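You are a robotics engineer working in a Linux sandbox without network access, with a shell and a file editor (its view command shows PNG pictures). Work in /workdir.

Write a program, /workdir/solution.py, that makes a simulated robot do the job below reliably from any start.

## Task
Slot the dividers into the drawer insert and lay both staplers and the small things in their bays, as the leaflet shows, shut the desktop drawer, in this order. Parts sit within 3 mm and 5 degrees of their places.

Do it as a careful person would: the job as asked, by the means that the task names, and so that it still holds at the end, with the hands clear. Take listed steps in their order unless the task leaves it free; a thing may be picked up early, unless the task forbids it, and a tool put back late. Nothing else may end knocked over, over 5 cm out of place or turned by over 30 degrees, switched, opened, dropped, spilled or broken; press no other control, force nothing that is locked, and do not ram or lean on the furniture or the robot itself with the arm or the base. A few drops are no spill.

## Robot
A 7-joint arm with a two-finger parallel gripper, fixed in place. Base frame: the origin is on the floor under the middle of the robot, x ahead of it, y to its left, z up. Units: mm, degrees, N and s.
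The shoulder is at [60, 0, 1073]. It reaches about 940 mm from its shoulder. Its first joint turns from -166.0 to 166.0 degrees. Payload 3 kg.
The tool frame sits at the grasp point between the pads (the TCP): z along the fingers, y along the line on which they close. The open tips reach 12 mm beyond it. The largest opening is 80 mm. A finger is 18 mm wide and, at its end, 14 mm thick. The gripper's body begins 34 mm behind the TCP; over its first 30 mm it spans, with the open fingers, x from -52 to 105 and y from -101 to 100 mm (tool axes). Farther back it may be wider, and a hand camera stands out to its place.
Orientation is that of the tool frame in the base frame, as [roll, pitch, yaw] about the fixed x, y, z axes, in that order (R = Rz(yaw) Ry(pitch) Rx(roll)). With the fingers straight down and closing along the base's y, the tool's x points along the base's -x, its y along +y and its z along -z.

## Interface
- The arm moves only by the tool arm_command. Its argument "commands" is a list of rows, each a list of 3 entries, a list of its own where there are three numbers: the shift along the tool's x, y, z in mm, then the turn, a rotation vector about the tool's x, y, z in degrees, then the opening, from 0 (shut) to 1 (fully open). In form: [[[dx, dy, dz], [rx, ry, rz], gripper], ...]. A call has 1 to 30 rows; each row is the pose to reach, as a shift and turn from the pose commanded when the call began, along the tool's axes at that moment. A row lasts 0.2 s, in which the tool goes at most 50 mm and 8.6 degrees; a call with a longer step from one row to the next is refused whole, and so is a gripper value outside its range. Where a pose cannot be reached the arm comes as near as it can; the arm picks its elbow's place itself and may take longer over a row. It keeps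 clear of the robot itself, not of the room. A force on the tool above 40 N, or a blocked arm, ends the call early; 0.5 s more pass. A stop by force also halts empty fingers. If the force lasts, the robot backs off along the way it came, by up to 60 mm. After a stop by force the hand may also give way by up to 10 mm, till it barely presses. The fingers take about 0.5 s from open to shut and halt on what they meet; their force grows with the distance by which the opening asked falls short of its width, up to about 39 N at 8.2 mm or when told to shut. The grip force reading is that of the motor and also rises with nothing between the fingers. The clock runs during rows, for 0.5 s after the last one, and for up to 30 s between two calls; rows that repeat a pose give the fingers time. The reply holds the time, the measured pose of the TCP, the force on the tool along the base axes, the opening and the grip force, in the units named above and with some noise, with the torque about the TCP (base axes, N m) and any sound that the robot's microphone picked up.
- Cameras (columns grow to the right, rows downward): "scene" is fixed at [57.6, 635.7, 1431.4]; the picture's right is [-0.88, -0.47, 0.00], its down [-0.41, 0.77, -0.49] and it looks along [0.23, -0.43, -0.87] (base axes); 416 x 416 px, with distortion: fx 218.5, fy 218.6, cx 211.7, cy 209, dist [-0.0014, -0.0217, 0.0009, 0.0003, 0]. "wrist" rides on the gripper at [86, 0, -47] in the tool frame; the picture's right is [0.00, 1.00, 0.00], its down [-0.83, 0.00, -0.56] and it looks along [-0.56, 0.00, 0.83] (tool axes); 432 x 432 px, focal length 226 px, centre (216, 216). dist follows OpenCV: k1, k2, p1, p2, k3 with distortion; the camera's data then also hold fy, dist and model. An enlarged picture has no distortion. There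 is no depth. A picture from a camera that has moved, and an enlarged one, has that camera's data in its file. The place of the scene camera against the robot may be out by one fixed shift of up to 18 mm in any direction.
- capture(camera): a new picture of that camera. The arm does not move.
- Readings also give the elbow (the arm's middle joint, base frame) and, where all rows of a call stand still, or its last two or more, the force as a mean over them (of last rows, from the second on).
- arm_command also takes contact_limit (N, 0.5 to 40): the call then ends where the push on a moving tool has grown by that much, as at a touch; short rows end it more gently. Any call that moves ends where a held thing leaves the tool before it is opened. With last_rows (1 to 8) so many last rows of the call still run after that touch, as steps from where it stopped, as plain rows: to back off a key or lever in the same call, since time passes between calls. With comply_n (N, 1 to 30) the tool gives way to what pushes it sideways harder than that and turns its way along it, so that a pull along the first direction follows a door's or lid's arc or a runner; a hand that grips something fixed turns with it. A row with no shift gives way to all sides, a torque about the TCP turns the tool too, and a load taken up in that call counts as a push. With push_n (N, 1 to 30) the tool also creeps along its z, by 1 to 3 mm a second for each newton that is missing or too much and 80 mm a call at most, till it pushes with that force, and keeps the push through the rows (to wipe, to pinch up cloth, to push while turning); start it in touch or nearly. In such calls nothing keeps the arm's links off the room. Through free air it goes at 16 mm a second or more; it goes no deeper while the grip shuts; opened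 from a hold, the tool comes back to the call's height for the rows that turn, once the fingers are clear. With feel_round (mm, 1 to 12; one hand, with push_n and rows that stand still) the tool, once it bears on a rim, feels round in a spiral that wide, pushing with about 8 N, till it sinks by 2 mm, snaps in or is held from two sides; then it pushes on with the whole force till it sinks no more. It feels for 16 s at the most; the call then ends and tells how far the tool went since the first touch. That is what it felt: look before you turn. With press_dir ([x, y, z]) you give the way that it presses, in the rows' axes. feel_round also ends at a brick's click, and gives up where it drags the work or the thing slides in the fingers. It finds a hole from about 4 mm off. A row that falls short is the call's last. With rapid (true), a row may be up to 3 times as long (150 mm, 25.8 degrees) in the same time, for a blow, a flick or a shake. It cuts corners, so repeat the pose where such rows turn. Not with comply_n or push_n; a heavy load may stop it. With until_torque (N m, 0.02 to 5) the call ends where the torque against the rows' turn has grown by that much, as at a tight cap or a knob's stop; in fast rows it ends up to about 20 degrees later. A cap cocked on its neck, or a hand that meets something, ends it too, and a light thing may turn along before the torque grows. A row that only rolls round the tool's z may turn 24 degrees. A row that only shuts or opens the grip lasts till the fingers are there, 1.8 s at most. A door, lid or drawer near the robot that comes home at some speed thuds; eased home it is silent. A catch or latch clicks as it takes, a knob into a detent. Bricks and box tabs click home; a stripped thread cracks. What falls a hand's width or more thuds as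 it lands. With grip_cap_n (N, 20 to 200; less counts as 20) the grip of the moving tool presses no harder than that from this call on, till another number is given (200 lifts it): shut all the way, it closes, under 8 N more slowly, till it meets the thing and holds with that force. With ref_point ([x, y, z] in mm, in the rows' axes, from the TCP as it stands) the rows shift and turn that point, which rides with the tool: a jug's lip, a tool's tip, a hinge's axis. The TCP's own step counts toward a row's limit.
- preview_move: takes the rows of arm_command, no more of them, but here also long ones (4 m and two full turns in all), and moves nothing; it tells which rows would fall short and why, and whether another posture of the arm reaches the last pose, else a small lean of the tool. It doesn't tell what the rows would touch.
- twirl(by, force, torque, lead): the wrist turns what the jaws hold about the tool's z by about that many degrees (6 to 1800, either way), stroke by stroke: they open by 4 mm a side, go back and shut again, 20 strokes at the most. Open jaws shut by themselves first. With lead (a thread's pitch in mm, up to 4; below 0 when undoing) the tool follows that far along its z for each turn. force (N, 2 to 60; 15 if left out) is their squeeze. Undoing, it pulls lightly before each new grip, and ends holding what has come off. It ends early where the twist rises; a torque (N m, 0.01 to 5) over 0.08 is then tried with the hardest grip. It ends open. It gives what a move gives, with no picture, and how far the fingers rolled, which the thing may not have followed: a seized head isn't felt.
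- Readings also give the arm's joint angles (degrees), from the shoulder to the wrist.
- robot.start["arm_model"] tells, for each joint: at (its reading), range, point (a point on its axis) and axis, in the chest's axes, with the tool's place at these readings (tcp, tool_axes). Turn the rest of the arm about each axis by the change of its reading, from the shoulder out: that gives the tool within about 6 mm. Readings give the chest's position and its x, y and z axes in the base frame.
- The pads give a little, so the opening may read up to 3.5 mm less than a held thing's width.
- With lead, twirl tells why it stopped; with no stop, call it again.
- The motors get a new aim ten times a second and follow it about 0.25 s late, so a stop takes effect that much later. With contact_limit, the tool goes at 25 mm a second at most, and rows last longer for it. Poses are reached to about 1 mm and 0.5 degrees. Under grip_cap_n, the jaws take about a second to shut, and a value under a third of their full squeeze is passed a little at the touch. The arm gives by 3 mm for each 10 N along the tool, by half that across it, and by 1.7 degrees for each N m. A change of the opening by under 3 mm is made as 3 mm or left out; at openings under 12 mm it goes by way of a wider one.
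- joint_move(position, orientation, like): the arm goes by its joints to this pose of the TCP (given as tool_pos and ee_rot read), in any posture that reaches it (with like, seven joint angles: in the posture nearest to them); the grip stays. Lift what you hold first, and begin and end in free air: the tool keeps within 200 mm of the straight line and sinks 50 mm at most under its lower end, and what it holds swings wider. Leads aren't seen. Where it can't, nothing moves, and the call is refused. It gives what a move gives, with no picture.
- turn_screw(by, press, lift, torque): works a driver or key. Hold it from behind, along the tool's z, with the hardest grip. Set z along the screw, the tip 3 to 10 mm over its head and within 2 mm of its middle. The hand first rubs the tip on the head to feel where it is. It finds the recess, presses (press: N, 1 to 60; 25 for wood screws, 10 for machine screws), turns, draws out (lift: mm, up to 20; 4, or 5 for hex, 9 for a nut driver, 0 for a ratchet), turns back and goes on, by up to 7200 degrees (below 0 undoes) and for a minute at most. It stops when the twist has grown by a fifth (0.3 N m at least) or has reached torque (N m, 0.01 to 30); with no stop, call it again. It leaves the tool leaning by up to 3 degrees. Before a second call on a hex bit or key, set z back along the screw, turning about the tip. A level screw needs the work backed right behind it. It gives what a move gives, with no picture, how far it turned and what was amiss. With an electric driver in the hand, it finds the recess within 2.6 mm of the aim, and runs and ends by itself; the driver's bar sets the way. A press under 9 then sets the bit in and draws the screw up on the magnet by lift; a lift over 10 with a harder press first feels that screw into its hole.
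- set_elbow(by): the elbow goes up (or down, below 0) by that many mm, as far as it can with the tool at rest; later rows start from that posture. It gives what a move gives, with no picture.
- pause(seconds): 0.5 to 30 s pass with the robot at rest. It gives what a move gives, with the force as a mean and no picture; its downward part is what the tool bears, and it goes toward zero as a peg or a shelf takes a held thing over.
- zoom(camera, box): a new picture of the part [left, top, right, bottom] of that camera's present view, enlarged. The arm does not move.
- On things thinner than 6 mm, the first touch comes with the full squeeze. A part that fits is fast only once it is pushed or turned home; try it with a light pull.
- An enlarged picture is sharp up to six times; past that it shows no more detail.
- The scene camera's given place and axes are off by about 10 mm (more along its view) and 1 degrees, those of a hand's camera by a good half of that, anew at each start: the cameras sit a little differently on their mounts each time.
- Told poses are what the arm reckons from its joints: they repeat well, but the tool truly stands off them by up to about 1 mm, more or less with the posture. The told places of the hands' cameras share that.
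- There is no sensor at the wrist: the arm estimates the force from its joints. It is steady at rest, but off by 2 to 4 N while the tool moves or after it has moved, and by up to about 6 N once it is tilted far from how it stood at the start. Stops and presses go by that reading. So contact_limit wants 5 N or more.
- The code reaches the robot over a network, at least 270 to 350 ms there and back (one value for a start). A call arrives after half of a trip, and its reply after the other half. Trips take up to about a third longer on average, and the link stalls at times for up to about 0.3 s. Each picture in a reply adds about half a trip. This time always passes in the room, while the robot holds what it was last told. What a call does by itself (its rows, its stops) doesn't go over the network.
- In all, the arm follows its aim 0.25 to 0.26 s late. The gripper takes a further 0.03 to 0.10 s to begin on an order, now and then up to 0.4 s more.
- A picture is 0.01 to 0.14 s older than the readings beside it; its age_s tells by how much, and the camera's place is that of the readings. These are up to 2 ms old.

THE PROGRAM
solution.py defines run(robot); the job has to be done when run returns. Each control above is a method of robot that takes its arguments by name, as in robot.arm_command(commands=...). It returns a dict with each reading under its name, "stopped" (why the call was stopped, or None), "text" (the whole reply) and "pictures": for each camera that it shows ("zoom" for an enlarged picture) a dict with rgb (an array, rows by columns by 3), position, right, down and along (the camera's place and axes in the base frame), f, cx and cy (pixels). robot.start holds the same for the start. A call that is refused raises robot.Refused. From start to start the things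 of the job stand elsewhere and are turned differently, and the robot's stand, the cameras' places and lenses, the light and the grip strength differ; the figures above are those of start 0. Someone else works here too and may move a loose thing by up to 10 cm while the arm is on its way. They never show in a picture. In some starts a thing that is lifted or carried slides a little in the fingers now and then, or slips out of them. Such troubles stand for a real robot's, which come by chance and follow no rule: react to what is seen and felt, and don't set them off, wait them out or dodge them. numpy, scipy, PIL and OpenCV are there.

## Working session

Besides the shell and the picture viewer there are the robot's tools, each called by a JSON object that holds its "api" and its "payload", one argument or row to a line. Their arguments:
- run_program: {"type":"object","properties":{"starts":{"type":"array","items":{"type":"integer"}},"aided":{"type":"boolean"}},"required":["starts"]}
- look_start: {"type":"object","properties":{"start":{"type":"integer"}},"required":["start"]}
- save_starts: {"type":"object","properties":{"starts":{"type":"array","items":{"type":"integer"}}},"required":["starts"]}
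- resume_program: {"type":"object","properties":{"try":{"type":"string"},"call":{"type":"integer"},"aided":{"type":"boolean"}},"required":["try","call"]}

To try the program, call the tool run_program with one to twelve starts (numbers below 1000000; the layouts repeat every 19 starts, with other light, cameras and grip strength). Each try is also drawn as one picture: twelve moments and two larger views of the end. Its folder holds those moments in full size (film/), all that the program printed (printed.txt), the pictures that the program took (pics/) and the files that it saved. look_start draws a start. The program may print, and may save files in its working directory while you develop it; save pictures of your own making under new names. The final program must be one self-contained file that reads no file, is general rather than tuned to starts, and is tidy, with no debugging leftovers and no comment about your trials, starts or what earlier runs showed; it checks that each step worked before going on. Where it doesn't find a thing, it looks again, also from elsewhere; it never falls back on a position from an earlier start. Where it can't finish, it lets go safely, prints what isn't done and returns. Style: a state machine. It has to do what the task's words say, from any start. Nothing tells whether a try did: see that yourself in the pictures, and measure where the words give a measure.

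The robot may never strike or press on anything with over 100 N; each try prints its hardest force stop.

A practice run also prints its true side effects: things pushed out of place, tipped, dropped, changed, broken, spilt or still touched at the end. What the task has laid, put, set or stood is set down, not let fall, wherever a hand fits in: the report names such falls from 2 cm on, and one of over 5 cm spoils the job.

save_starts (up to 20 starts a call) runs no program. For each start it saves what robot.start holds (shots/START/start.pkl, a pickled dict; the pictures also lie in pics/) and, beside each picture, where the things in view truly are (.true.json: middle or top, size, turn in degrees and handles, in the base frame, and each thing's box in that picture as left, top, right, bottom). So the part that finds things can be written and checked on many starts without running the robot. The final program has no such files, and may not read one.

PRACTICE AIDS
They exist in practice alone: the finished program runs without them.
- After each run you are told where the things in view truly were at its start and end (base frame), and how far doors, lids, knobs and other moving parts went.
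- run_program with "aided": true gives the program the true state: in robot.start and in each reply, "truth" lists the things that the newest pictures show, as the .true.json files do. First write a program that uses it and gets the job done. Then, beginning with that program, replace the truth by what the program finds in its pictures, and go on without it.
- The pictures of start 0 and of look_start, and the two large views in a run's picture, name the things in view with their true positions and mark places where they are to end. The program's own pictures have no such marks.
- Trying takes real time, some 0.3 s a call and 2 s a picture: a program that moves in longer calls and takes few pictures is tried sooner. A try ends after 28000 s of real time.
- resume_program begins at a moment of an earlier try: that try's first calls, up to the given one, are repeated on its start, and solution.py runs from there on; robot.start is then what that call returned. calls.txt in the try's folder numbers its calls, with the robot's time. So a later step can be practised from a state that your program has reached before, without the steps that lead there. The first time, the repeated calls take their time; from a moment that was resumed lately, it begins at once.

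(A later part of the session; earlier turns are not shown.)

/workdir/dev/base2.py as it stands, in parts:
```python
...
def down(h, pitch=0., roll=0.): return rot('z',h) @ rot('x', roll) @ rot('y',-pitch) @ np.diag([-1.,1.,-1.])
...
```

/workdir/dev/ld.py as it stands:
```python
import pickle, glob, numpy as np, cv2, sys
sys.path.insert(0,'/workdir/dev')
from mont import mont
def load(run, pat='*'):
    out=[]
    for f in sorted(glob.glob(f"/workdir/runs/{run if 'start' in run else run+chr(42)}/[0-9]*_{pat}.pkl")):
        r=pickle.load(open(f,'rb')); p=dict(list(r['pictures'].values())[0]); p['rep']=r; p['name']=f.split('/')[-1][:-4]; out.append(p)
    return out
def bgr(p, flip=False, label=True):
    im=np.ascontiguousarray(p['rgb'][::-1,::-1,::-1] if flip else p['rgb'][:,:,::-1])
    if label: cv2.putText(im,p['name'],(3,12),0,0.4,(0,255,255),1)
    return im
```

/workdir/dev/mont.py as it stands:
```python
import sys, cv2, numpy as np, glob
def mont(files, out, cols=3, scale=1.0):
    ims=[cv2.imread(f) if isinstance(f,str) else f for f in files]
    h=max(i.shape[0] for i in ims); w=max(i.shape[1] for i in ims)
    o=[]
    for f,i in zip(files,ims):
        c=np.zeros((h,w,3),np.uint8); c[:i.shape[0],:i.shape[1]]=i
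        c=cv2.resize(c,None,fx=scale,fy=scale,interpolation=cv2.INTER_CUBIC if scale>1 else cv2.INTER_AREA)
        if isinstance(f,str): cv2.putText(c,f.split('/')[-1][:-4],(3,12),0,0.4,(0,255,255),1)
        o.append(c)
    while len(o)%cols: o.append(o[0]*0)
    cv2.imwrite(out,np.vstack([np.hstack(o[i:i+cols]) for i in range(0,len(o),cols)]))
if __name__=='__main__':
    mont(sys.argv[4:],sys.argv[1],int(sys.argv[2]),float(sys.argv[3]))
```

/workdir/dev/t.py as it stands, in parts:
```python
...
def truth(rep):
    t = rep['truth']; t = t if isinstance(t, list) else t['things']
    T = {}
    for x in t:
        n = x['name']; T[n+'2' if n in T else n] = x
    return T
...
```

```bash
cd /workdir; cat dev/t.py dev/base2.py dev/exp_head2.py dev/exp_full.py
```

```text
import sys, glob, pickle, time; sys.path.insert(0,'/workdir/dev')
from ld import *
for _f in sorted(glob.glob('/workdir/src/[1-9]*.py')): exec(compile(open(_f).read(), _f, 'exec'))
np.set_printoptions(suppress=True, linewidth=200, precision=2)
RUNS=['010_start20']+[f'011_start{n}' for n in (0,2,4,6,7,8,14,15,16,18)]
def truth(rep):
    t = rep['truth']; t = t if isinstance(t, list) else t['things']
    T = {}
    for x in t:
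        n = x['name']; T[n+'2' if n in T else n] = x
    return T
def tool_of(p):
    l=p['rep']['last']; return shift(*l['tool_pos'])@turn('xyz',l['ee_rot'])
def V(p,lens):
    l=p['rep']['last']; hb=hand_boxes(l['width'])[:-1].copy()
    for i in range(3): hb[:,i,i]+=2
    v=View(p,lens,tool_of(p)@hb); v.p=p; v.tool=tool_of(p); return v
def xyy(T): return np.r_[T[:3,3], bearing(T[:3,0])]
def draw(v, sets, im=None, g=1.0):
    im=np.ascontiguousarray((255*(v.p['rgb'][:,:,::-1]/255)**g).astype(np.uint8)) if im is None else im
    for E,c in sets:
        for e in E:
            P=e[0]+np.linspace(0,1,12)[:,None]*(e[1]-e[0]); L=apply(inv(v.camera),P); q=v.pixels(L[L[:,2]>6])
            if len(q)>1: cv2.polylines(im,[np.round(np.clip(q,-9e3,9e3)*16).astype(np.int32)],False,c,1,cv2.LINE_AA,4)
    return np.ascontiguousarray(im[::-1,::-1])
BE=np.array([(a,b) for a in CUBE for b in CUBE if abs(a-b).sum()==2 and (b-a).sum()>0])
def wires(boxes): return np.concatenate([apply(b,BE) for b in boxes])
try: CAL=pickle.load(open('/workdir/tmp/cal.pkl','rb'))
except Exception: CAL={}
def ortho(v,T,x0,x1,y0,y1,s=0.25,g=1.0,grid=10):
    xs=np.arange(x0,x1,s); ys=np.arange(y1,y0,-s)
    X=np.stack(list(np.meshgrid(xs,ys))+[np.zeros((len(ys),len(xs)))],-1)
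    uv=v.project(apply(T,X.reshape(-1,3))).astype(np.float32).reshape(len(ys),len(xs),2)
    im=cv2.remap(np.ascontiguousarray(v.p['rgb'][:,:,::-1]),uv[...,0],uv[...,1],cv2.INTER_CUBIC)
    im=(255*(im/255)**g).astype(np.uint8)
    if grid:
        for x in np.arange(math.ceil(x0/grid)*grid,x1,grid):
            for y in np.arange(math.ceil(y0/grid)*grid,y1,grid):
                cv2.circle(im,(int(round((x-x0)/s)),int(round((y1-y)/s))),1,(0,0,255) if x==0 or y==0 else (0,255,0),-1)
    return im
def lens_of(r):
    k=[x for x in RUNS if x.split('_')[1]==r.split('_')[1]][0]
    m,T=CAL[k]; lens=Lens(m.copy()); v=V(load(k,'survey')[0],lens)
    P=apply(T,DRAWER_PATTERN[1][1]); P=P[v.shows(P)]
    w=np.array([np.median(sample(v.rgb[...,i],v.project(P))) for i in range(3)]); lens.gains=w.mean()/w
    return lens,T
NAMES=dict(red='red stapler',blue='blue stapler',orange='orange tape roll',green='green staple remover',yellow='yellow staple refill')
def tpose(t): return shift(*t['centre'][:2],sum(t['foot_top_z'])/2)@turn('z',t['yaw'])
import numpy as np, cv2, pickle, math
np.set_printoptions(suppress=True, linewidth=200)
from scipy.spatial.transform import Rotation as Rot
Z = np.array([0,0,1.])
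def rot(ax, a): return Rot.from_euler(ax, a, degrees=True).as_matrix()
def down(h, pitch=0., roll=0.): return rot('z',h) @ rot('x', roll) @ rot('y',-pitch) @ np.diag([-1.,1.,-1.])
def hd(a): return np.array([math.cos(math.radians(a)), math.sin(math.radians(a)), 0])
def wrap(a): return (a+180)%360-180
CAM_T = np.array([86.2,0,-46.5]); CAM_R = np.array([[0,1,0],[-0.826,0,-0.5636],[-0.5636,0,0.826]]).T
def truth(rep):
    t = rep['truth']; t = t if isinstance(t, list) else t['things']
    T = {}
    for x in t:
        n = x['name']
        T[n+'2' if n in T else n] = x
    return T
def heading(p, R):
    az = math.degrees(math.atan2(p[1], p[0]-60)); h = math.degrees(math.atan2(R[1,1], R[0,1]))-90
    return az+45+wrap(h-az-45)
class Arm:
    def __init__(s, robot):
        s.r = robot; s.take(robot.start); s.g = 80. if s.w>79 else (0. if robot.start['grasp_force']>3 else s.w); s.n = 0
        s.ap, s.aR = s.p.copy(), s.R.copy(); s.kp = s.kr = 1
    def take(s, r):
        s.last = r; s.p = np.array(r['tool_pos'], float); s.R = rot('xyz', r['ee_rot']); s.w = r['width']
        for l in r['text'].split('\n'):
            if l.split(':')[0] not in ('clock','tool_pos','ee_rot','force','mean force','wrist_torque','width','grasp_force','joint angles','elbow','chest position','chest axes','stops so far',"joints allow a turn about the tool's z of"): print('  >>', l[:110])
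    def log(s, tag, F=None):
        r = s.last; f = np.array(r.get('mean force', r['force'])); t = np.array(r['wrist_torque'])
        if F: f = F(f)-F(f*0); t = F(t)-F(t*0)
        print(tag, 't', r['clock'], 'p', np.round(F(s.p),1) if F else s.p, 'F', np.round(f,1), np.round(t,2), 'w', r['width'], r['grasp_force'])
    def move(s, p=None, R=None, g=None, step=40., turn=7.5, hold=0, free=True, **kw):
        p = s.ap if p is None else np.array(p, float); R = s.aR if R is None else R; s.g = s.g if g is None else g
        turning = Rot.from_matrix(s.aR.T@R).magnitude() > math.radians(0.2)
        if not turning: R = s.aR
        h0, h1 = heading(s.ap, s.aR), heading(p, R)
        T0, T1 = rot('z',-h0)@s.aR, rot('z',-h1)@R
        rv = Rot.from_matrix(T0.T@T1).as_rotvec(degrees=True)
        n = max(1, math.ceil(max(np.linalg.norm(p-s.ap)/step, math.hypot(h1-h0, np.linalg.norm(rv))/turn)))
        w = np.ones(n) if n < 2 or step < 6 else np.r_[0.4, np.ones(n-1), 0.45, 0.15]
        ts = np.cumsum(w)/w.sum()
        poses = [(s.ap+(p-s.ap)*t, rot('z',h0+(h1-h0)*t)@T0@Rot.from_rotvec(rv*t, degrees=True).as_matrix()) for t in ts]
        poses += [poses[-1]]*hold
        while poses:
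            m = 20 if len(poses) > 22 else 22
            rows = [[(s.aR.T@(q-s.ap)).tolist(), np.round(Rot.from_matrix(s.aR.T@Q).as_rotvec(degrees=True),4).tolist(), s.g/80] for q,Q in poses[:m]]
            p0 = s.ap
            s.ap, s.aR = poses[:m][-1]
            poses = poses[m:]
            s.take(s.r.arm_command(commands=rows, **kw))
            if s.last['stopped']:
                d = (s.ap-p0)/np.linalg.norm(s.ap-p0); s.ap = p0+d*(d@(s.p-p0)); s.kp = 1
                if turning: s.aR = s.R; s.kr = 1
                return s.last
        if free and not kw:
            if np.linalg.norm(s.p-s.ap) > 2: print('OFF', s.p-s.ap); s.kp = s.kr = 0; turning = True
            s.kp = min(s.kp+1, 8); s.ap = s.ap+(s.p-s.ap)/s.kp
            if turning:
                s.kr = min(s.kr+1, 8); s.aR = s.aR@Rot.from_rotvec(Rot.from_matrix(s.aR.T@s.R).as_rotvec()/s.kr).as_matrix()
        return s.last
    def grip(s, g, **kw):
        s.g = g
        s.take(s.r.arm_command(commands=[[[0,0,0],[0,0,0],g/80]]*2, **kw))
    def save(s, rep, name):
        rep = dict(rep); rep['last'] = {k:v for k,v in s.last.items() if k!='pictures'}
        pickle.dump(rep, open(f'{s.n:03d}_{name}.pkl', 'wb')); s.n += 1
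        return rep
    def cap(s, name): return s.save(s.r.capture(camera='wrist'), name)
    def zoom(a, target, radius, name):
        pc = (a.R@CAM_R).T @ (np.array(target) - a.p - a.R@CAM_T)
        c = 216 + 225.9*pc[:2]/pc[2]; h = min(216,max(36, 225.9*radius/pc[2]))
        c = np.clip(c, h, 432-h)
        return a.save(a.r.zoom(camera='wrist', box=[int(c[0]-h), int(c[1]-h), int(c[0]-h)+int(2*h), int(c[1]-h)+int(2*h)]), name)

SH = np.array([60,0,1073.])
def stretch(p, R):
    d = p - 207*R[:,2] - SH; ax = d@R[:,2]
    return math.hypot(ax, math.sqrt(d@d-ax*ax)-88)
def azim(p): return math.degrees(math.atan2(p[1], p[0]-60))
def lean(p, R):
    ax = hd(azim(p)-90)
    for l in range(0,40,2):
        Q = Rot.from_rotvec(ax*l, degrees=True).as_matrix()@R
        if stretch(p,Q) < 708: return Q, l
    return Q, l

def run(robot):
    import sys; sys.stdout = open('log.txt','w',buffering=1)
    a = Arm(robot)
    T = truth(robot.start)
    dr = T['desktop drawer']
    u = -np.array(dr['axis']); u /= np.linalg.norm(u); yaw = math.degrees(math.atan2(u[1], u[0]))
    c = (np.array(dr['centre']) + 51.3*u + np.array(dr['handles'][0]) + 141.3*u)/2; c[2] = 0; D = rot('z', yaw-90)
    W = lambda x,y,z: c + D@np.array([x,y,z]); F = lambda p: D.T@(p-c)
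    def show(r, *names):
        for k,v in truth(r).items():
            if k in names: print('   TRUE', k, np.round(F(np.array(v['centre'])),1), wrap(v.get('yaw',0)-yaw+90), v.get('tilt'), v.get('foot_top_z'), v.get('now',''))
    def inhand(tag, name):
        v = truth(a.cap(tag+'_'+name.replace(' ','-'))).get(name)
        if v: print('   HAND', tag, name, np.round(a.R.T@(np.array(v['centre'])-a.p),1), v['tilt'], a.w, a.last['clock'])
    def cam_at(pos, h, pitch):
        R = down(h, pitch); p = pos - R@CAM_T
        while stretch(p, R) > 705: p = p - 10*hd(azim(p))
        a.move(p, R, g=80, hold=2)
    def look(t, h, pitch, dist):
        R = down(h, pitch); cam_at(t - rot('z',h)@rot('y',-(pitch+30))@np.array([0,0,-dist]), h, pitch)
    def insert_views(tag):
        cam_at(W(0,-45,1000), yaw, -15); a.cap(tag)
        for x in (-75,75):
            for y in (-50,50): a.zoom(W(x,y,780), 90, tag+'z')
    def fresh(name, p0):
        for i in range(3):
            t = truth(a.cap('pre_'+name.replace(' ','-'))).get(name)
            return t is None or np.linalg.norm(np.array(t['centre'])-p0) < 2.5, t

SH = np.array([60,0,1073.])
def stretch(p, R):
    d = p - 207*R[:,2] - SH; ax = d@R[:,2]
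    return math.hypot(ax, math.sqrt(d@d-ax*ax)-88)
def azim(p): return math.degrees(math.atan2(p[1], p[0]-60))
def lean(p, R):
    ax = hd(azim(p)-90)
    for l in range(0,40,2):
        Q = Rot.from_rotvec(ax*l, degrees=True).as_matrix()@R
        if stretch(p,Q) < 708: return Q, l
    return Q, l

def run(robot):
    import sys; sys.stdout = open('log.txt','w',buffering=1)
    a = Arm(robot)
    T = truth(robot.start)
    dr = T['desktop drawer']
    u = -np.array(dr['axis']); u /= np.linalg.norm(u); yaw = math.degrees(math.atan2(u[1], u[0]))
    c = (np.array(dr['centre']) + 51.3*u + np.array(dr['handles'][0]) + 141.3*u)/2; c[2] = 0; D = rot('z', yaw-90)
    W = lambda x,y,z: c + D@np.array([x,y,z]); F = lambda p: D.T@(p-c)
    def show(r, *names):
        for k,v in truth(r).items():
            if k in names: print('   TRUE', k, np.round(F(np.array(v['centre'])),1), wrap(v.get('yaw',0)-yaw+90), v.get('tilt'), v.get('foot_top_z'), v.get('now',''))
    def inhand(tag, name):
        v = truth(a.cap(tag+'_'+name.replace(' ','-'))).get(name)
        if v: print('   HAND', tag, name, np.round(a.R.T@(np.array(v['centre'])-a.p),1), v['tilt'], a.w, a.last['clock'])
    def cam_at(pos, h, pitch):
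        R = down(h, pitch); p = pos - R@CAM_T
        while stretch(p, R) > 705: p = p - 10*hd(azim(p))
        a.move(p, R, g=80, hold=2)
    def look(t, h, pitch, dist):
        R = down(h, pitch); cam_at(t - rot('z',h)@rot('y',-(pitch+30))@np.array([0,0,-dist]), h, pitch)
    def insert_views(tag):
        cam_at(W(0,-45,1000), yaw, -15); a.cap(tag)
        for x in (-75,75):
            for y in (-50,50): a.zoom(W(x,y,780), 90, tag+'z')
    def fresh(name, p0):
        for i in range(3):
            t = truth(a.cap('pre_'+name.replace(' ','-'))).get(name)
            return t is None or np.linalg.norm(np.array(t['centre'])-p0) < 2.5, t
    az = azim(c)+np.random.default_rng(int(a.p[0]*10)).uniform(-12,12)
    a.move(SH+hd(az)*450+Z*130, down(az,-8), hold=2); a.cap('survey')
    cam_at(W(0,110,1130), yaw, 18); a.cap('leaf'); a.zoom(W(150,440,830), 130, 'leafz')
    cam_at(W(0,0,1000), yaw, 0)
    for box in ([55,275,145,365],[287,275,377,365]): a.save(robot.zoom(camera='wrist', box=box), 'fingz')
    for dh, x, y in ((-90,-110,0),(90,110,0),(170,0,70)):
        cam_at(W(x,y,1000), yaw+dh, -8); a.cap('cal')
        for x in (-75,75): a.zoom(W(x,0,780), 120, 'calz')
    insert_views('ins')
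    for name, x in (('plain divider',-72),('plain divider2',-2),('notched divider',70),('short divider',71.5)):
        if x == -72:
            for dh in (0,-50,50):
                look(W(-280,-55,770), yaw+10+dh, -5, 270); a.cap('rack'); a.zoom(W(-280,-55,770), 150, 'rackz')
        t = T[name]; short = name.startswith('short')
        pitch = 0 if short else -15; dz = 2 if short else -4; off = 0 if short else 14
        for k in range(3):
            p = np.array(t['centre']); p0 = p.copy(); h = t['yaw']+90
            p[2] = 784+dz; p -= off*hd(h)
            while stretch(p, down(h,pitch)) > 708: pitch += 2
            R = down(h, pitch)
            a.move([*p[:2], 900], R, g=20)
            a.move(p+Z*40, R, hold=1)
            ok, t = fresh(name, p0)
            if ok: break
            print('MOVED', name, t)
        a.move(p, R, step=10); e = (a.p-p)@hd(h); ez = a.p[2]-p[2]
        a.grip(0); inhand('grip', name); print('pitch', pitch)
        a.move(p+Z*25, R, step=8)
        a.move([*p[:2], 900], R); inhand('lift', name)
        H = yaw-90 if short else yaw; uu = hd(H); tilt = 1 if short else 3
        R = down(H, pitch+tilt)
        def P(s, z, tl): return W(x,0,z) + uu*s + rot('z',H)@rot('y',-tl)@np.array([e-off,0,36+dz+ez])
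        z1 = 796.5 if short else 791.5
        s0 = 2.5 if short else -4.5; a.move(P(s0,868,tilt), R); inhand('over', name)
        a.move(P(s0,z1+10,tilt), R, step=25); inhand('hover', name); a.move(P(2.5,z1+10,tilt), R, step=25)
        a.move(P(2.5,z1,tilt), R, step=4, free=False)
        a.move(P(-1.2,z1,tilt), R, step=2, free=False)
        a.move(P(-1.2,z1-7,tilt), R, step=2, hold=2, free=False); a.log('down', F)
        R = down(H, pitch)
        a.move(P(0,z1-10,0), R, step=2, turn=1.5, free=False)
        a.move(P(0,775.5 if short else 762,0), R, step=3, hold=2, contact_limit=8); a.log('seat', F)
        a.grip(12)
        a.move([*a.ap[:2],900], R, step=25)
        show(a.cap('done'), name, 'drawer insert')
    insert_views('div')
    for name, x, y, tz in (('red stapler',-108.5,0,37),('blue stapler',-37,0,37),('orange tape roll',107.5,-47.5,21),('green staple remover',34,47.5,25),('yellow staple refill',34,-47.5,24)):
        key = name.split()[0]
        look(W(340,-10,760), yaw-15, -8, 380); t = truth(a.cap('board')).get(name, T[name])
        for k in range(3):
            p = np.array(t['centre']); p0 = p.copy()
            for dh in (-50,50):
                look(p, azim(p)+dh, 0, 230); a.zoom(p, 105 if 'stapler' in name else 60, 'th_'+key)
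            pitch = {'green':10,'yellow':-15,'orange':-15}.get(key, 0)
            h = azim(p) if key == 'orange' else t['yaw']+90+(180 if 'stapler' in name else 0); H = yaw
            if key == 'yellow' and abs(wrap(h-azim(p))) > 90: h += 180
            if abs(wrap(h-azim(p)-45)) > 150: h += 180; H += 180; pitch = -20 if key == 'green' else pitch
            p[2] += tz - t['size'][2]/2
            R, l = lean(p, down(h, pitch)); print(name, 'lean', l, 'h', wrap(h-azim(p)))
            if key == 'orange': pitch = min(pitch+l, 0)
            a.move([*p[:2], 900], R, g=t['size'][0]+16)
            a.move(p+Z*55, R, hold=1)
            ok, t2 = fresh(name, p0)
            if ok: break
            t = t2; print('MOVED', name, t)
        a.move(p, R, step=5, contact_limit=8)
        a.grip(0); inhand('grip', name)
        a.move([*p[:2], 910], R, step=25); inhand('lift', name)
        R = down(H, pitch)
        a.move(W(x,y,910), R); inhand('over', name)
        a.move(W(x,y,805+tz), R, step=25); inhand('hover', name)
        a.move(W(x,y,{'orange':812,'yellow':794}.get(key,763+tz)), R, step=4, contact_limit=7); a.log('set', F); inhand('set', name)
        a.grip({'yellow':37.3,'green':31,'orange':51}.get(key,35.3)); a.log('open', F)
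        if a.last['grasp_force'] > 3: a.grip(a.w+3); a.log('open', F)
        a.move(a.ap+Z*25, R, step=6, free=False)
        a.move([*a.ap[:2],900], R, step=25)
        show(a.cap('done'), name, 'drawer insert')
    insert_views('full')
    R = down(yaw, 15)
    a.move(W(0,-200,900), R, g=0); a.cap('handle')
    a.move(W(0,-200,803), R, step=25)
    a.move(W(0,-150,803), R, step=4, contact_limit=5); a.log('touch', F); show(a.cap('push'), 'desktop drawer')
    for y in (-80,0,40,56):
        a.move(W(0,y,803), R, step=4, contact_limit=25, hold=2); a.log('push', F); show(a.cap('push'), 'desktop drawer')
        if a.last['stopped']: break
    a.move(a.ap-u*20, R); a.move(a.ap+Z*100, R)
    cam_at(W(0,0,1050), yaw, -10); show(a.cap('shut'), 'desktop drawer')
```

```bash
cd /workdir; cat dev/ld.py dev/slips.py; ls runs; ls runs/012_start0 | head -80; ls runs/011_start0 | head -30
```

```text
import pickle, glob, numpy as np, cv2, sys
sys.path.insert(0,'/workdir/dev')
from mont import mont
def load(run, pat='*'):
    out=[]
    for f in sorted(glob.glob(f"/workdir/runs/{run if 'start' in run else run+chr(42)}/[0-9]*_{pat}.pkl")):
        r=pickle.load(open(f,'rb')); p=dict(list(r['pictures'].values())[0]); p['rep']=r; p['name']=f.split('/')[-1][:-4]; out.append(p)
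    return out
def bgr(p, flip=False, label=True):
    im=np.ascontiguousarray(p['rgb'][::-1,::-1,::-1] if flip else p['rgb'][:,:,::-1])
    if label: cv2.putText(im,p['name'],(3,12),0,0.4,(0,255,255),1)
    return im
import sys,glob,re,numpy as np
for f in sorted(glob.glob(f'/workdir/runs/{sys.argv[1]}*/log.txt')):
    print('==',f.split('/')[-2]); H={}
    for l in open(f):
        m=re.match(r'\s+HAND (\w+) (.*) \[(.*)\] (\S+) (\S+) (\S+)',l)
        if m: H.setdefault(m[2],[]).append((m[1],np.array(m[3].split(),float),m[4],float(m[5]),m[6]))
        if l.startswith('MOVED'): print(re.sub(r"\{'name.*?'centre':|'size.*?\], ",'',l)[:100].strip())
        if ('>>' in l and 'changed by as much' not in l) or l.startswith('OFF'): print(l.strip()[:90],'| after',prev[:45].strip())
        elif 'HAND' in l or 'TRUE' in l: prev=l
    for k,v in H.items():
        if max(np.linalg.norm(x[1]-v[0][1]) for x in v)>2.2 or v[0][3]<1: print('  ',k,' | '.join(f'{x[0]} {np.round(x[1]).astype(int)} t{x[2]} w{x[3]}' for x in v[:4]))
002_start1
003_start3
004_start1
005_start13
006_start1
007_start1
008_start1
009_start1
010_start20
011_start0
011_start14
011_start15
011_start16
011_start18
011_start2
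011_start4
011_start6
011_start7
011_start8
012_start0
012_start14
012_start15
012_start16
012_start2
012_start4
000_grip_plain-divider.pkl
001_lift_plain-divider.pkl
002_over_plain-divider.pkl
003_back_plain-divider.pkl
004_grip_plain-divider2.pkl
005_lift_plain-divider2.pkl
006_over_plain-divider2.pkl
007_back_plain-divider2.pkl
008_grip_notched-divider.pkl
009_lift_notched-divider.pkl
010_over_notched-divider.pkl
011_back_notched-divider.pkl
012_grip_short-divider.pkl
013_lift_short-divider.pkl
014_over_short-divider.pkl
015_back_short-divider.pkl
016_board.pkl
017_pre_red-stapler.pkl
018_grip_red-stapler.pkl
019_lift_red-stapler.pkl
020_over_red-stapler.pkl
021_back_red-stapler.pkl
022_board.pkl
023_pre_blue-stapler.pkl
024_grip_blue-stapler.pkl
025_lift_blue-stapler.pkl
026_over_blue-stapler.pkl
027_back_blue-stapler.pkl
028_board.pkl
029_pre_orange-tape-roll.pkl
030_grip_orange-tape-roll.pkl
031_lift_orange-tape-roll.pkl
032_over_orange-tape-roll.pkl
033_back_orange-tape-roll.pkl
034_board.pkl
035_pre_green-staple-remover.pkl
036_grip_green-staple-remover.pkl
037_lift_green-staple-remover.pkl
038_over_green-staple-remover.pkl
039_back_green-staple-remover.pkl
040_board.pkl
041_pre_yellow-staple-refill.pkl
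042_grip_yellow-staple-refill.pkl
043_lift_yellow-staple-refill.pkl
044_over_yellow-staple-refill.pkl
045_back_yellow-staple-refill.pkl
calls.txt
film
film.png
log.txt
pics
printed.txt
solution.py
000_survey.pkl
001_leaf.pkl
002_leafz.pkl
003_fingz.pkl
004_fingz.pkl
005_cal.pkl
006_calz.pkl
007_calz.pkl
008_cal.pkl
009_calz.pkl
010_calz.pkl
011_cal.pkl
012_calz.pkl
013_calz.pkl
014_ins.pkl
015_insz.pkl
016_insz.pkl
017_insz.pkl
018_insz.pkl
019_rack.pkl
020_rackz.pkl
021_rack.pkl
022_rackz.pkl
023_rack.pkl
024_rackz.pkl
025_pre_plain-divider.pkl
026_grip_plain-divider.pkl
027_lift_plain-divider.pkl
028_over_plain-divider.pkl
029_hover_plain-divider.pkl
```

View /workdir/start0/pics/000_wrist.png

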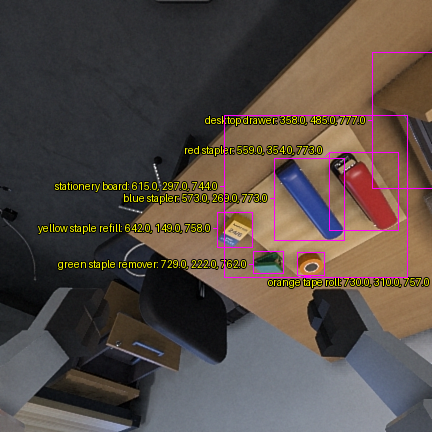

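```bash
cd /workdir; cat dev/mont.py; cat > tmp/a.py <<'E'
exec(open('/workdir/dev/t.py').read())
ims=[bgr(p,True) for r in ('011_start0','011_start2') for p in load(r,'survey')+load(r,'rack')[:1]+load(r,'rackz')[:2]]
mont(ims,4,'/workdir/tmp/m.png')
from base2 import down as d2
print(np.abs(down(30,10,5)[:3,:3]-d2(30,10,5)).max())
p=load('011_start0','survey')[0]
for k,v in truth(p['rep']).items(): print(k,v)
print(p['rep']['last']['text'])
E
python3 tmp/a.py
```

```text
import sys, cv2, numpy as np, glob
def mont(files, out, cols=3, scale=1.0):
    ims=[cv2.imread(f) if isinstance(f,str) else f for f in files]
    h=max(i.shape[0] for i in ims); w=max(i.shape[1] for i in ims)
    o=[]
    for f,i in zip(files,ims):
        c=np.zeros((h,w,3),np.uint8); c[:i.shape[0],:i.shape[1]]=i
        c=cv2.resize(c,None,fx=scale,fy=scale,interpolation=cv2.INTER_CUBIC if scale>1 else cv2.INTER_AREA)
        if isinstance(f,str): cv2.putText(c,f.split('/')[-1][:-4],(3,12),0,0.4,(0,255,255),1)
        o.append(c)
    while len(o)%cols: o.append(o[0]*0)
    cv2.imwrite(out,np.vstack([np.hstack(o[i:i+cols]) for i in range(0,len(o),cols)]))
if __name__=='__main__':
    mont(sys.argv[4:],sys.argv[1],int(sys.argv[2]),float(sys.argv[3]))Traceback (most recent call last):
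  File "/workdir/tmp/a.py", line 3, in <module>
    mont(ims,4,'/workdir/tmp/m.png')
    ~~~~^^^^^^^^^^^^^^^^^^^^^^^^^^^^
  File "/workdir/dev/mont.py", line 11, in mont
    while len(o)%cols: o.append(o[0]*0)
          ~~~~~~^~~~~
TypeError: unsupported operand type(s) for %: 'int' and 'str'
```

```bash
cd /workdir; sed -i "s|mont(ims,4,'/workdir/tmp/m.png')|mont(ims,'/workdir/tmp/m.png',4)|" tmp/a.py; python3 tmp/a.py
```

```text
1.1102230246251565e-16
plain divider {'name': 'plain divider', 'centre': [140.0, 727.0, 766.0], 'size': [4.0, 185.0, 36.0], 'yaw': -59.0, 'tilt': 0, 'foot_top_z': [748.0, 784.0]}
plain divider2 {'name': 'plain divider', 'centre': [177.0, 666.0, 766.0], 'size': [4.0, 185.0, 36.0], 'yaw': -59.0, 'tilt': 0, 'foot_top_z': [748.0, 784.0]}
notched divider {'name': 'notched divider', 'centre': [196.0, 635.0, 766.0], 'size': [4.0, 185.0, 36.0], 'yaw': -59.0, 'tilt': 0, 'foot_top_z': [748.0, 784.0]}
short divider {'name': 'short divider', 'centre': [160.0, 697.0, 766.0], 'size': [4.0, 142.0, 36.0], 'yaw': -59.0, 'tilt': 0, 'foot_top_z': [748.0, 784.0]}
red stapler {'name': 'red stapler', 'centre': [559.0, 354.0, 773.0], 'size': [36.0, 152.0, 51.0], 'yaw': 135.0, 'tilt': 0, 'foot_top_z': [748.0, 799.0]}
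blue stapler {'name': 'blue stapler', 'centre': [573.0, 269.0, 773.0], 'size': [36.0, 152.0, 51.0], 'yaw': -48.0, 'tilt': 0, 'foot_top_z': [748.0, 799.0]}
yellow staple refill {'name': 'yellow staple refill', 'centre': [642.0, 149.0, 758.0], 'size': [36.0, 62.0, 22.0], 'yaw': 61.0, 'tilt': 11, 'foot_top_z': [740.0, 775.0]}
green staple remover {'name': 'green staple remover', 'centre': [729.0, 222.0, 762.0], 'size': [28.0, 54.0, 35.0], 'yaw': 41.0, 'tilt': 11, 'foot_top_z': [740.0, 785.0]}
orange tape roll {'name': 'orange tape roll', 'centre': [730.0, 310.0, 757.0], 'size': [48.0, 48.0, 19.0], 'yaw': -45.0, 'tilt': 0, 'foot_top_z': [748.0, 767.0]}
desktop drawer {'name': 'desktop drawer', 'centre': [358.0, 485.0, 777.0], 'handles': [[294.0, 421.0, 802.0]], 'moves': 'slides', 'axis': [-0.71, -0.71, 0.0], 'now': 200.0, 'shut_open': [0.0, 200.0]}
clock: 3.3
tool_pos: [330.9, 359.0, 1202.6]
ee_rot: [-179.9, -8.0, -127.1]
force: [2.9, 0.9, -0.3]
mean force: [2.76, 1.61, 0.05]
wrist_torque: [0.11, 0.25, -0.08]
width: 80.0
grasp_force: 0.0
joint angles: [34.0, -15.5, 16.6, 113.9, 3.9, 89.0, -3.6]
elbow: [40.0, 15.0, 1399.2]
joints allow a turn about the tool's z of: [140.0, -210.0]
chest position: [-0.1, 0.0, 1073.0]
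chest axes: [[1.0, 0.0, 0.0], [0.0, 1.0, 0.0], [0.0, 0.0, 1.0]]
```

View /workdir/tmp/m.png

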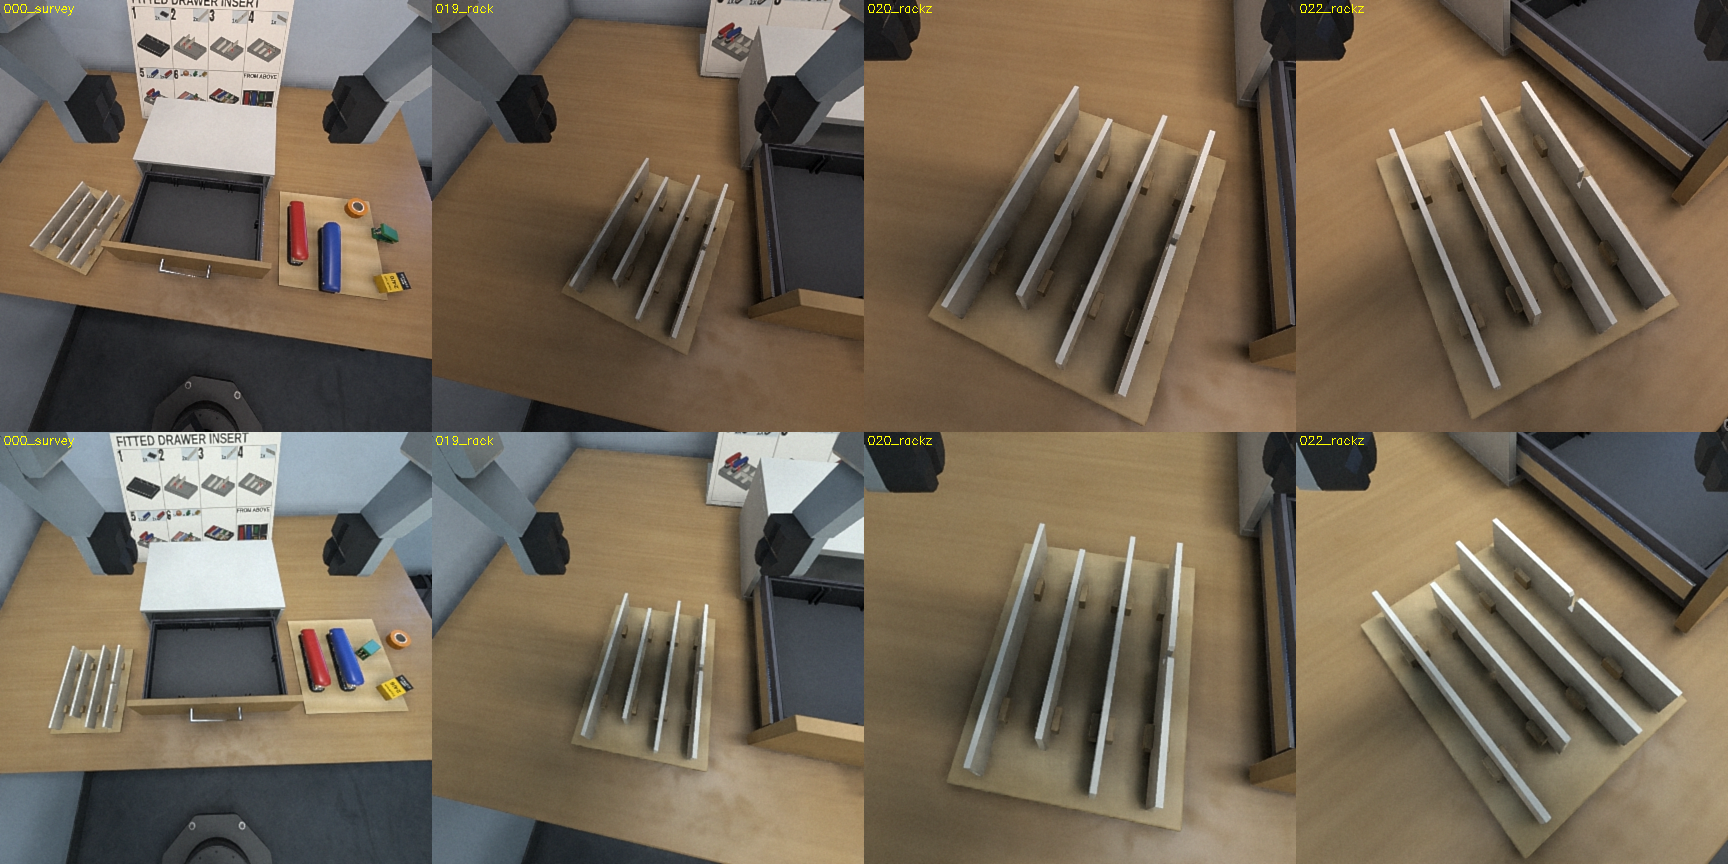

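```bash
cd /workdir; python3 dev/slips.py 012 | cut -c1-230; python3 dev/slips.py 011 | cut -c1-230
```

```text
== 012_start0
OFF [-0.1  0.7  2.8] | after HAND back plain divider [-0.3 -0.8  1.5] 1
OFF [1.06196616 1.63353903 2.9       ] | after HAND lift plain divider2 [-0.7  0.1  2.4]
OFF [ 0.  -0.1 -3.5] | after HAND over plain divider2 [-0.4 -0.3  2.9]
OFF [0.2 1.4 3.4] | after HAND back plain divider2 [-0.9 -0.4  2.5]
OFF [ 0.9  0.2 -2.9] | after HAND back plain divider2 [-0.9 -0.4  2.5]
>> stopped in row 7: the force on the tool passed its limit at 57 N (the readings are from | after HAND back plain divider2 [-0.9 -0.4  2.5]
OFF [-0.09965779 -0.48946695  4.9       ] | after HAND grip notched divider [-12.9   2.1  36
OFF [  2.70034221  -2.68946695 -10.6       ] | after HAND grip notched divider [-12.9   2.1  36
>> stopped in row 4: the force on the tool passed its limit at 44 N (the readings are from | after HAND back notched divider [-14.6  -0.9  74
OFF [-1.64377543  2.18159435 -0.09906579] | after HAND back notched divider [-14.6  -0.9  74
>> heard: thud | after HAND grip yellow staple refill [ 0.1 -0.2
>> stopped in row 7: the held thing left the tool; the commanded pose is now the measured  | after HAND grip yellow staple refill [ 0.1 -0.2
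OFF [1.7 0.6 5.3] | after HAND back yellow staple refill [  4.3  -0.
   notched divider grip [-13   2  37] t0 w0.0 | lift [-13   0 104] t0 w0.0 | over [ 39 290  74] t0 w0.0 | back [-15  -1  75] t0 w0.0
   yellow staple refill grip [0 0 4] t11 w35.2 | lift [  4   0 138] t12 w0.0 | over [  40 -400   92] t12 w0.0 | back [  4   0 142] t12 w0.0
== 012_start14
>> stopped in row 5: the held thing left the tool; the commanded pose is now the measured  | after HAND grip plain divider [ 0.8 -0.3  1.8] 0
OFF [-1.4  1.2  1.9] | after HAND back plain divider [-3.4 37.8 93.3] 1
OFF [-1.5 -0.3 -4.8] | after HAND grip plain divider2 [-0.7  0.4  3.7]
OFF [ 2.1 -0.5  3.4] | after HAND grip plain divider2 [-0.7  0.4  3.7]
>> stopped in row 6: the force on the tool passed its limit at 69 N (the readings are from | after HAND back plain divider2 [ 0.1 -0.3  2.6]
OFF [2.02623792 0.92899353 8.7       ] | after HAND grip notched divider [-11.    1.4  39
OFF [ 1.22623792 -1.97100647 -9.4       ] | after HAND grip notched divider [-11.    1.4  39
OFF [0.95027791 1.44522728 1.3       ] | after HAND lift notched divider [-14.5  -0.8 104
OFF [ 2.92623792 -0.17100647 15.8       ] | after HAND back notched divider [-14.   0.  74.]
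>> stopped in row 2: the force on the tool passed its limit at 42 N (the readings are from | after HAND back notched divider [-14.   0.  74.]
OFF [ 1.87297912 -0.18088922 -3.84204515] | after HAND back notched divider [-14.   0.  74.]
   plain divider grip [1 0 2] t0 w4.1 | lift [ -3  38 133] t100 w0.0 | over [ 50 295  94] t100 w0.0 | back [-3 38 93] t100 w0.0
   notched divider grip [-11   1  40] t0 w0.0 | lift [-14  -1 104] t0 w0.0 | over [ 76 295  74] t0 w0.0 | back [-14   0  74] t0 w0.0
   blue stapler grip [0 0 4] t0 w33.4 | lift [0 1 4] t0 w33.4 | over [1 0 4] t0 w33.4 | back [0 0 8] t4 w33.1
== 012_start15
OFF [0.55944084 0.83606435 2.2       ] | after HAND lift plain divider [0.6 0.1 1.9] 0 4.
>> stopped in row 5: the held thing left the tool; the commanded pose is now the measured  | after HAND grip plain divider2 [-0.3  0.   2.3]
OFF [0.7246222  0.99902654 8.        ] | after HAND back plain divider2 [  0.6 -15.8  77.
OFF [-0.3753778  -0.70097346 -8.3       ] | after HAND grip notched divider [-12.8  -0.3  10
OFF [0.3246222  0.89902654 4.2       ] | after HAND back notched divider [-12.4   0.2   9
MOVED blue stapler  [796.0, 436.0, 765.0], 'yaw': 43.0, 'tilt': 0, 'foot_top_z': [740.0, 791.0]}
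>> stopped in row 5: the held thing left the tool; the commanded pose is now the measured  | after HAND grip green staple remover [-0.5  0.2
OFF [ 1.8  1.  11.4] | after HAND back green staple remover [ -0.2   0.
   plain divider2 grip [0 0 2] t0 w4.0 | lift [  1 -16 118] t90 w0.0 | over [-34 232  78] t90 w0.0 | back [  1 -16  77] t90 w0.0
   green staple remover grip [ 0  0 -1] t0 w28.0 | lift [ 0  0 83] t0 w0.0 | over [  84 -325   86] t0 w0.0 | back [  0   1 135] t0 w0.0
== 012_start16
>> stopped in row 8: the held thing left the tool; the commanded pose is now the measured  | after HAND lift plain divider2 [-1.   0.7  1.4]
   plain divider2 grip [-1  1  2] t0 w4.1 | lift [-1  1  1] t0 w4.1 | over [ 3 48 35] t91 w0.0 | back [ -45 -198   35] t91 w0.0
== 012_start2
>> stopped in row 4: the held thing left the tool; the commanded pose is now the measured  | after HAND grip plain divider [-0.2 -0.7  2.1] 0
OFF [ 1.7  2.1 12.9] | after HAND back plain divider [ 0.2 -0.4 74.3] 0
OFF [1.7 0.5 2.2] | after HAND lift plain divider2 [-0.6  0.2  2.5]
OFF [-2.1 -0.3 -2.2] | after HAND over plain divider2 [-1.   0.5  2.2]
OFF [ 1.5 -0.3  1.9] | after HAND back plain divider2 [-1.1  0.3  1.8]
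OFF [3.29856783 0.57509825 2.61432176] | after HAND back short divider [-16.   0.   1.] 0
MOVED orange tape roll  [634.0, -546.0, 749.0], 'yaw': -114.0, 'tilt': 0, 'foot_top_z': [740.0, 759.
   plain divider grip [ 0 -1  2] t0 w4.0 | lift [  0   0 101] t0 w0.0 | over [ 31 261  74] t0 w0.0 | back [ 0  0 74] t0 w0.0
== 012_start4
OFF [2.85944084 1.93606435 3.5       ] | after HAND lift plain divider [ 0.4 -0.1 27.7] 0
OFF [4.25944084 0.83606435 2.4       ] | after HAND lift plain divider [ 0.4 -0.1 27.7] 0
>> stopped in row 6: the held thing left the tool; the commanded pose is now the measured  | after HAND over plain divider [-3.   1.  27.5] 1
OFF [-7.1 -4.7 -7.1] | after HAND back plain divider [  1.1 -48.1  87.4
OFF [-5.40097346 -4.4753778  -3.        ] | after HAND over notched divider [-13.5   0.6   2
>> stopped in row 4: the force on the tool passed its limit at 51 N (the readings are from | after HAND back notched divider [-8.  -6.8  3. ]
OFF [-3.87322013  5.52765629 -1.11279152] | after HAND back notched divider [-8.  -6.8  3. ]
   plain divider grip [0 0 1] t0 w4.1 | lift [ 0  0 28] t0 w2.9 | over [-3  1 28] t1 w2.9 | back [  1 -48  87] t106 w0.0
   plain divider2 grip [0 0 2] t0 w4.1 | lift [0 0 2] t0 w4.1 | over [1 1 2] t14 w3.6 | back [-8  0  9] t15 w4.1
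   notched divider grip [-14   1   2] t0 w4.1 | lift [-14   0   2] t0 w4.1 | over [-14   1   2] t0 w4.1 | back [-8 -7  3] t0 w18.2
== 011_start0
>> heard: thud | after HAND grip short divider [-0.9 -0.7 20.3] 0
>> stopped in row 5: the held thing left the tool; the commanded pose is now the measured  | after HAND grip short divider [-0.9 -0.7 20.3] 0
>> heard: thud | after TRUE desktop drawer [  0.  139.9 777. ] 45
   short divider grip [-1 -1 20] t0 w3.5 | lift [ -2  23 140] t56 w0.0 | over [387 -34 142] t56 w0.0 | hover [386 -32  80] t56 w0.0
   blue stapler grip [ 0  0 11] t0 w33.2 | lift [ 0  0 11] t0 w33.2 | over [ 2  0 11] t0 w33.2 | hover [ 2 -1 10] t0 w33.2
== 011_start14
OFF [1.60940875 1.48603226 2.301618  ] | after HAND over plain divider [-20.5   0.   23.4
OFF [-1.34033872 -1.26371521 -1.698382  ] | after HAND hover plain divider [-18.8   0.4  24.
OFF [ 0.3535284   1.93015191 -0.8       ] | after HAND hover plain divider [-18.8   0.4  24.
OFF [-1.87376208  1.12899353  0.8       ] | after TRUE drawer insert [  0.   -0.8 776. ] 0.0
OFF [ 0.52623792 -0.77100647 -3.6       ] | after HAND grip plain divider2 [-17.9  -0.1  10.
OFF [ 1.22623792 -0.57100647  3.        ] | after HAND grip plain divider2 [-17.9  -0.1  10.
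>> stopped in row 7: the force on the tool passed its limit at 50 N (the readings are from | after TRUE drawer insert [  0.7  -0.1 776. ] 1.0
OFF [ 2.62623792  3.82899353 -1.        ] | after HAND grip notched divider [-17.2   3.1  34
OFF [ 1.92623792 -2.97100647 -4.5       ] | after HAND grip notched divider [-17.2   3.1  34
>> heard: thud | after HAND lift green staple remover [1.2 0.1 7.
>> stopped in row 9: the held thing left the tool; the commanded pose is now the measured  | after HAND lift green staple remover [1.2 0.1 7.
>> heard: thud | after TRUE desktop drawer [  1.4 140.6 777. ] 45
OFF [-0.25786438  0.24213562 -4.4       ] | after TRUE desktop drawer [  1.4 147.7 777. ] 45
   plain divider grip [-18   0  10] t1 w3.6 | lift [-20   0  24] t0 w2.6 | over [-20   0  23] t3 w2.6 | hover [-19   0  25] t3 w2.9
   notched divider grip [-17   3  35] t0 w0.0 | lift [-48   3 121] t0 w0.0 | over [ 44 295 172] t0 w0.0 | hover [ 58 296 106] t0 w0.0
   red stapler grip [ 1  0 11] t0 w33.1 | lift [ 1  0 11] t0 w33.1 | over [ 1  0 15] t3 w33.1 | hover [ 2  0 15] t3 w33.1
   green staple remover grip [1 0 6] t0 w27.4 | lift [1 0 7] t0 w27.4 | over [  63 -157  140] t90 w0.0 | hover [  69 -284   57] t90 w0.0
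== 011_start15
OFF [0.7 1.9 0.5] | after TRUE drawer insert [  0.    0.6 776. ] 0.0
>> stopped in row 4: the held thing left the tool; the commanded pose is now the measured  | after HAND lift short divider [ 0.9 -0.6 20.6] 1
>> stopped in row 3: the held thing left the tool; the commanded pose is now the measured  | after HAND grip blue stapler [ 2.1 -2.7 24.5] 13
>> heard: thud | after TRUE desktop drawer [  0. 142. 777.] 45.0
>> stopped in row 5: the force on the tool passed its limit at 41 N (the readings are from | after TRUE desktop drawer [  0. 142. 777.] 45.0
OFF [ 0.14213562  0.04213562 -2.8       ] | after TRUE desktop drawer [ -0.7 148.4 777. ] 45
   notched divider grip [-18   0  11] t0 w3.2 | lift [-17   0  11] t0 w3.2 | over [-18   0  14] t0 w3.2 | hover [-18   0  14] t1 w3.2
   short divider grip [ 2  0 21] t1 w3.5 | lift [ 1 -1 21] t1 w3.5 | over [ 20  52 139] t90 w0.0 | hover [343  23  67] t90 w0.0
   blue stapler grip [ 2 -3 24] t13 w30.8 | lift [ 7 -4 69] t0 w0.0 | over [-145 -295  146] t0 w0.0 | hover [-145 -295   77] t0 w0.0
== 011_start16
OFF [1.54667011 2.04161947 2.53766839] | after HAND over notched divider [-20.6   0.8  25
OFF [-1.40307736 -2.308128   -2.06233161] | after HAND hover notched divider [-18.3   0.3  2
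OFF [ 1.27108941  1.76603878 -0.7       ] | after HAND hover notched divider [-18.3   0.3  2
OFF [1.4792101  0.30716806 8.4       ] | after HAND over orange tape roll [-3.1  0.3 10.6
>> heard: thud | after TRUE desktop drawer [ -0.  138.5 777. ] 45
   notched divider grip [-17   1  11] t1 w3.5 | lift [-19   1  26] t0 w2.7 | over [-21   1  26] t3 w2.7 | hover [-18   0  27] t4 w2.7
== 011_start18
>> heard: thud | after TRUE desktop drawer [ -0.  139.9 777. ] 45
OFF [ 0.84213562 -0.35786438 -2.9       ] | after TRUE desktop drawer [ -0.  148.4 777. ] 45
   short divider grip [ 0  0 20] t1 w3.5 | lift [ 0  0 20] t0 w3.5 | over [ 1  0 24] t1 w3.2 | hover [ 0  0 25] t1 w3.2
   blue stapler grip [ 0  0 12] t0 w33.3 | lift [ 0  0 11] t0 w33.3 | over [ 0  0 16] t1 w33.0 | hover [ 1  0 16] t1 w33.0
== 011_start2
>> heard: thud | after HAND grip notched divider [-17.3   0.4  10
>> stopped in row 5: the held thing left the tool; the commanded pose is now the measured  | after HAND grip notched divider [-17.3   0.4  10
>> stopped in row 1: the held thing left the tool; the commanded pose is now the measured  | after HAND over yellow staple refill [-35.    0.
>> heard: thud | after TRUE desktop drawer [  0.  140.7 777. ] 90
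   notched divider grip [-17   0  10] t0 w4.0 | lift [-47 -44 147] t99 w0.0 | over [  4 251 158] t99 w0.0 | hover [ 18 250  93] t99 w0.0
   short divider grip [ 1  0 20] t1 w3.6 | lift [ 1  0 21] t0 w3.4 | over [ 0  0 24] t1 w3.4 | hover [ 1  0 23] t1 w3.4
   orange tape roll grip [-59  54  17] t0 w0.0 | lift [-46  54 166] t0 w0.0 | over [-180 -359  162] t0 w0.0 | hover [-180 -359   77] t0 w0.0
   yellow staple refill grip [-3  0 13] t0 w34.4 | lift [-4 -1 13] t0 w34.4 | over [-35   0 132] t0 w34.6 | hover [-34   1 129] t0 w0.0
== 011_start4
>> stopped in row 6: the held thing left the tool; the commanded pose is now the measured  | after HAND grip green staple remover [-2.  0.  6
>> stopped in row 5: the held thing left the tool; the commanded pose is now the measured  | after HAND over yellow staple refill [-2.7 -0.3
>> heard: thud | after TRUE desktop drawer [  0.  138.5 777. ] 45
   plain divider grip [-15   0  13] t0 w3.5 | lift [-16   0  14] t0 w3.5 | over [-15   1  16] t0 w3.5 | hover [-15   0  16] t0 w3.5
   orange tape roll grip [-3  1 12] t10 w45.1 | lift [-4  1 11] t10 w45.1 | over [-5  1 18] t6 w43.5 | hover [-5  1 18] t6 w43.5
   green staple remover grip [-2  0  6] t0 w27.4 | lift [-47 -11 100] t0 w0.0 | over [-68 341 131] t0 w0.0 | hover [-40 341  56] t0 w0.0
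   yellow staple refill grip [-2  0 13] t0 w35.1 | lift [-2 -1 14] t0 w35.1 | over [-3  0 13] t8 w35.1 | hover [-15   1  60] t0 w0.0
== 011_start6
>> heard: thud | after TRUE desktop drawer [ -0.  139.2 777. ] 45
   red stapler grip [ 0  0 11] t0 w33.4 | lift [ 0  0 11] t0 w33.4 | over [ 1  0 16] t2 w33.2 | hover [ 1  0 15] t2 w33.2
== 011_start7
>> out of reach, approached as far as the arm can: row 7 (row 7: the arm would meet the ro | after TRUE drawer insert [ -0.4   0.2 776. ] 0.0
OFF [9.42697321 9.92697321 1.6       ] | after TRUE drawer insert [ -0.4   0.2 776. ] 0.0
>> out of reach, approached as far as the arm can: row 1 (row 1: the arm would meet the ro | after TRUE drawer insert [ -0.4   0.2 776. ] 0.0
OFF [10.02697321  9.82697321 95.3       ] | after TRUE drawer insert [ -0.4   0.2 776. ] 0.0
OFF [1.25983826 0.67060885 5.06781476] | after TRUE desktop drawer [ -0.4  -6.9 777. ] 45
== 011_start8
>> heard: thud | after TRUE desktop drawer [ -0.  141.3 777. ] 45
>> stopped in row 6: the force on the tool passed its limit at 40 N (the readings are from | after TRUE desktop drawer [ -0.  141.3 777. ] 45
OFF [-0.05786438 -0.05786438 -2.6       ] | after TRUE desktop drawer [ -0.  148.4 777. ] 45
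```

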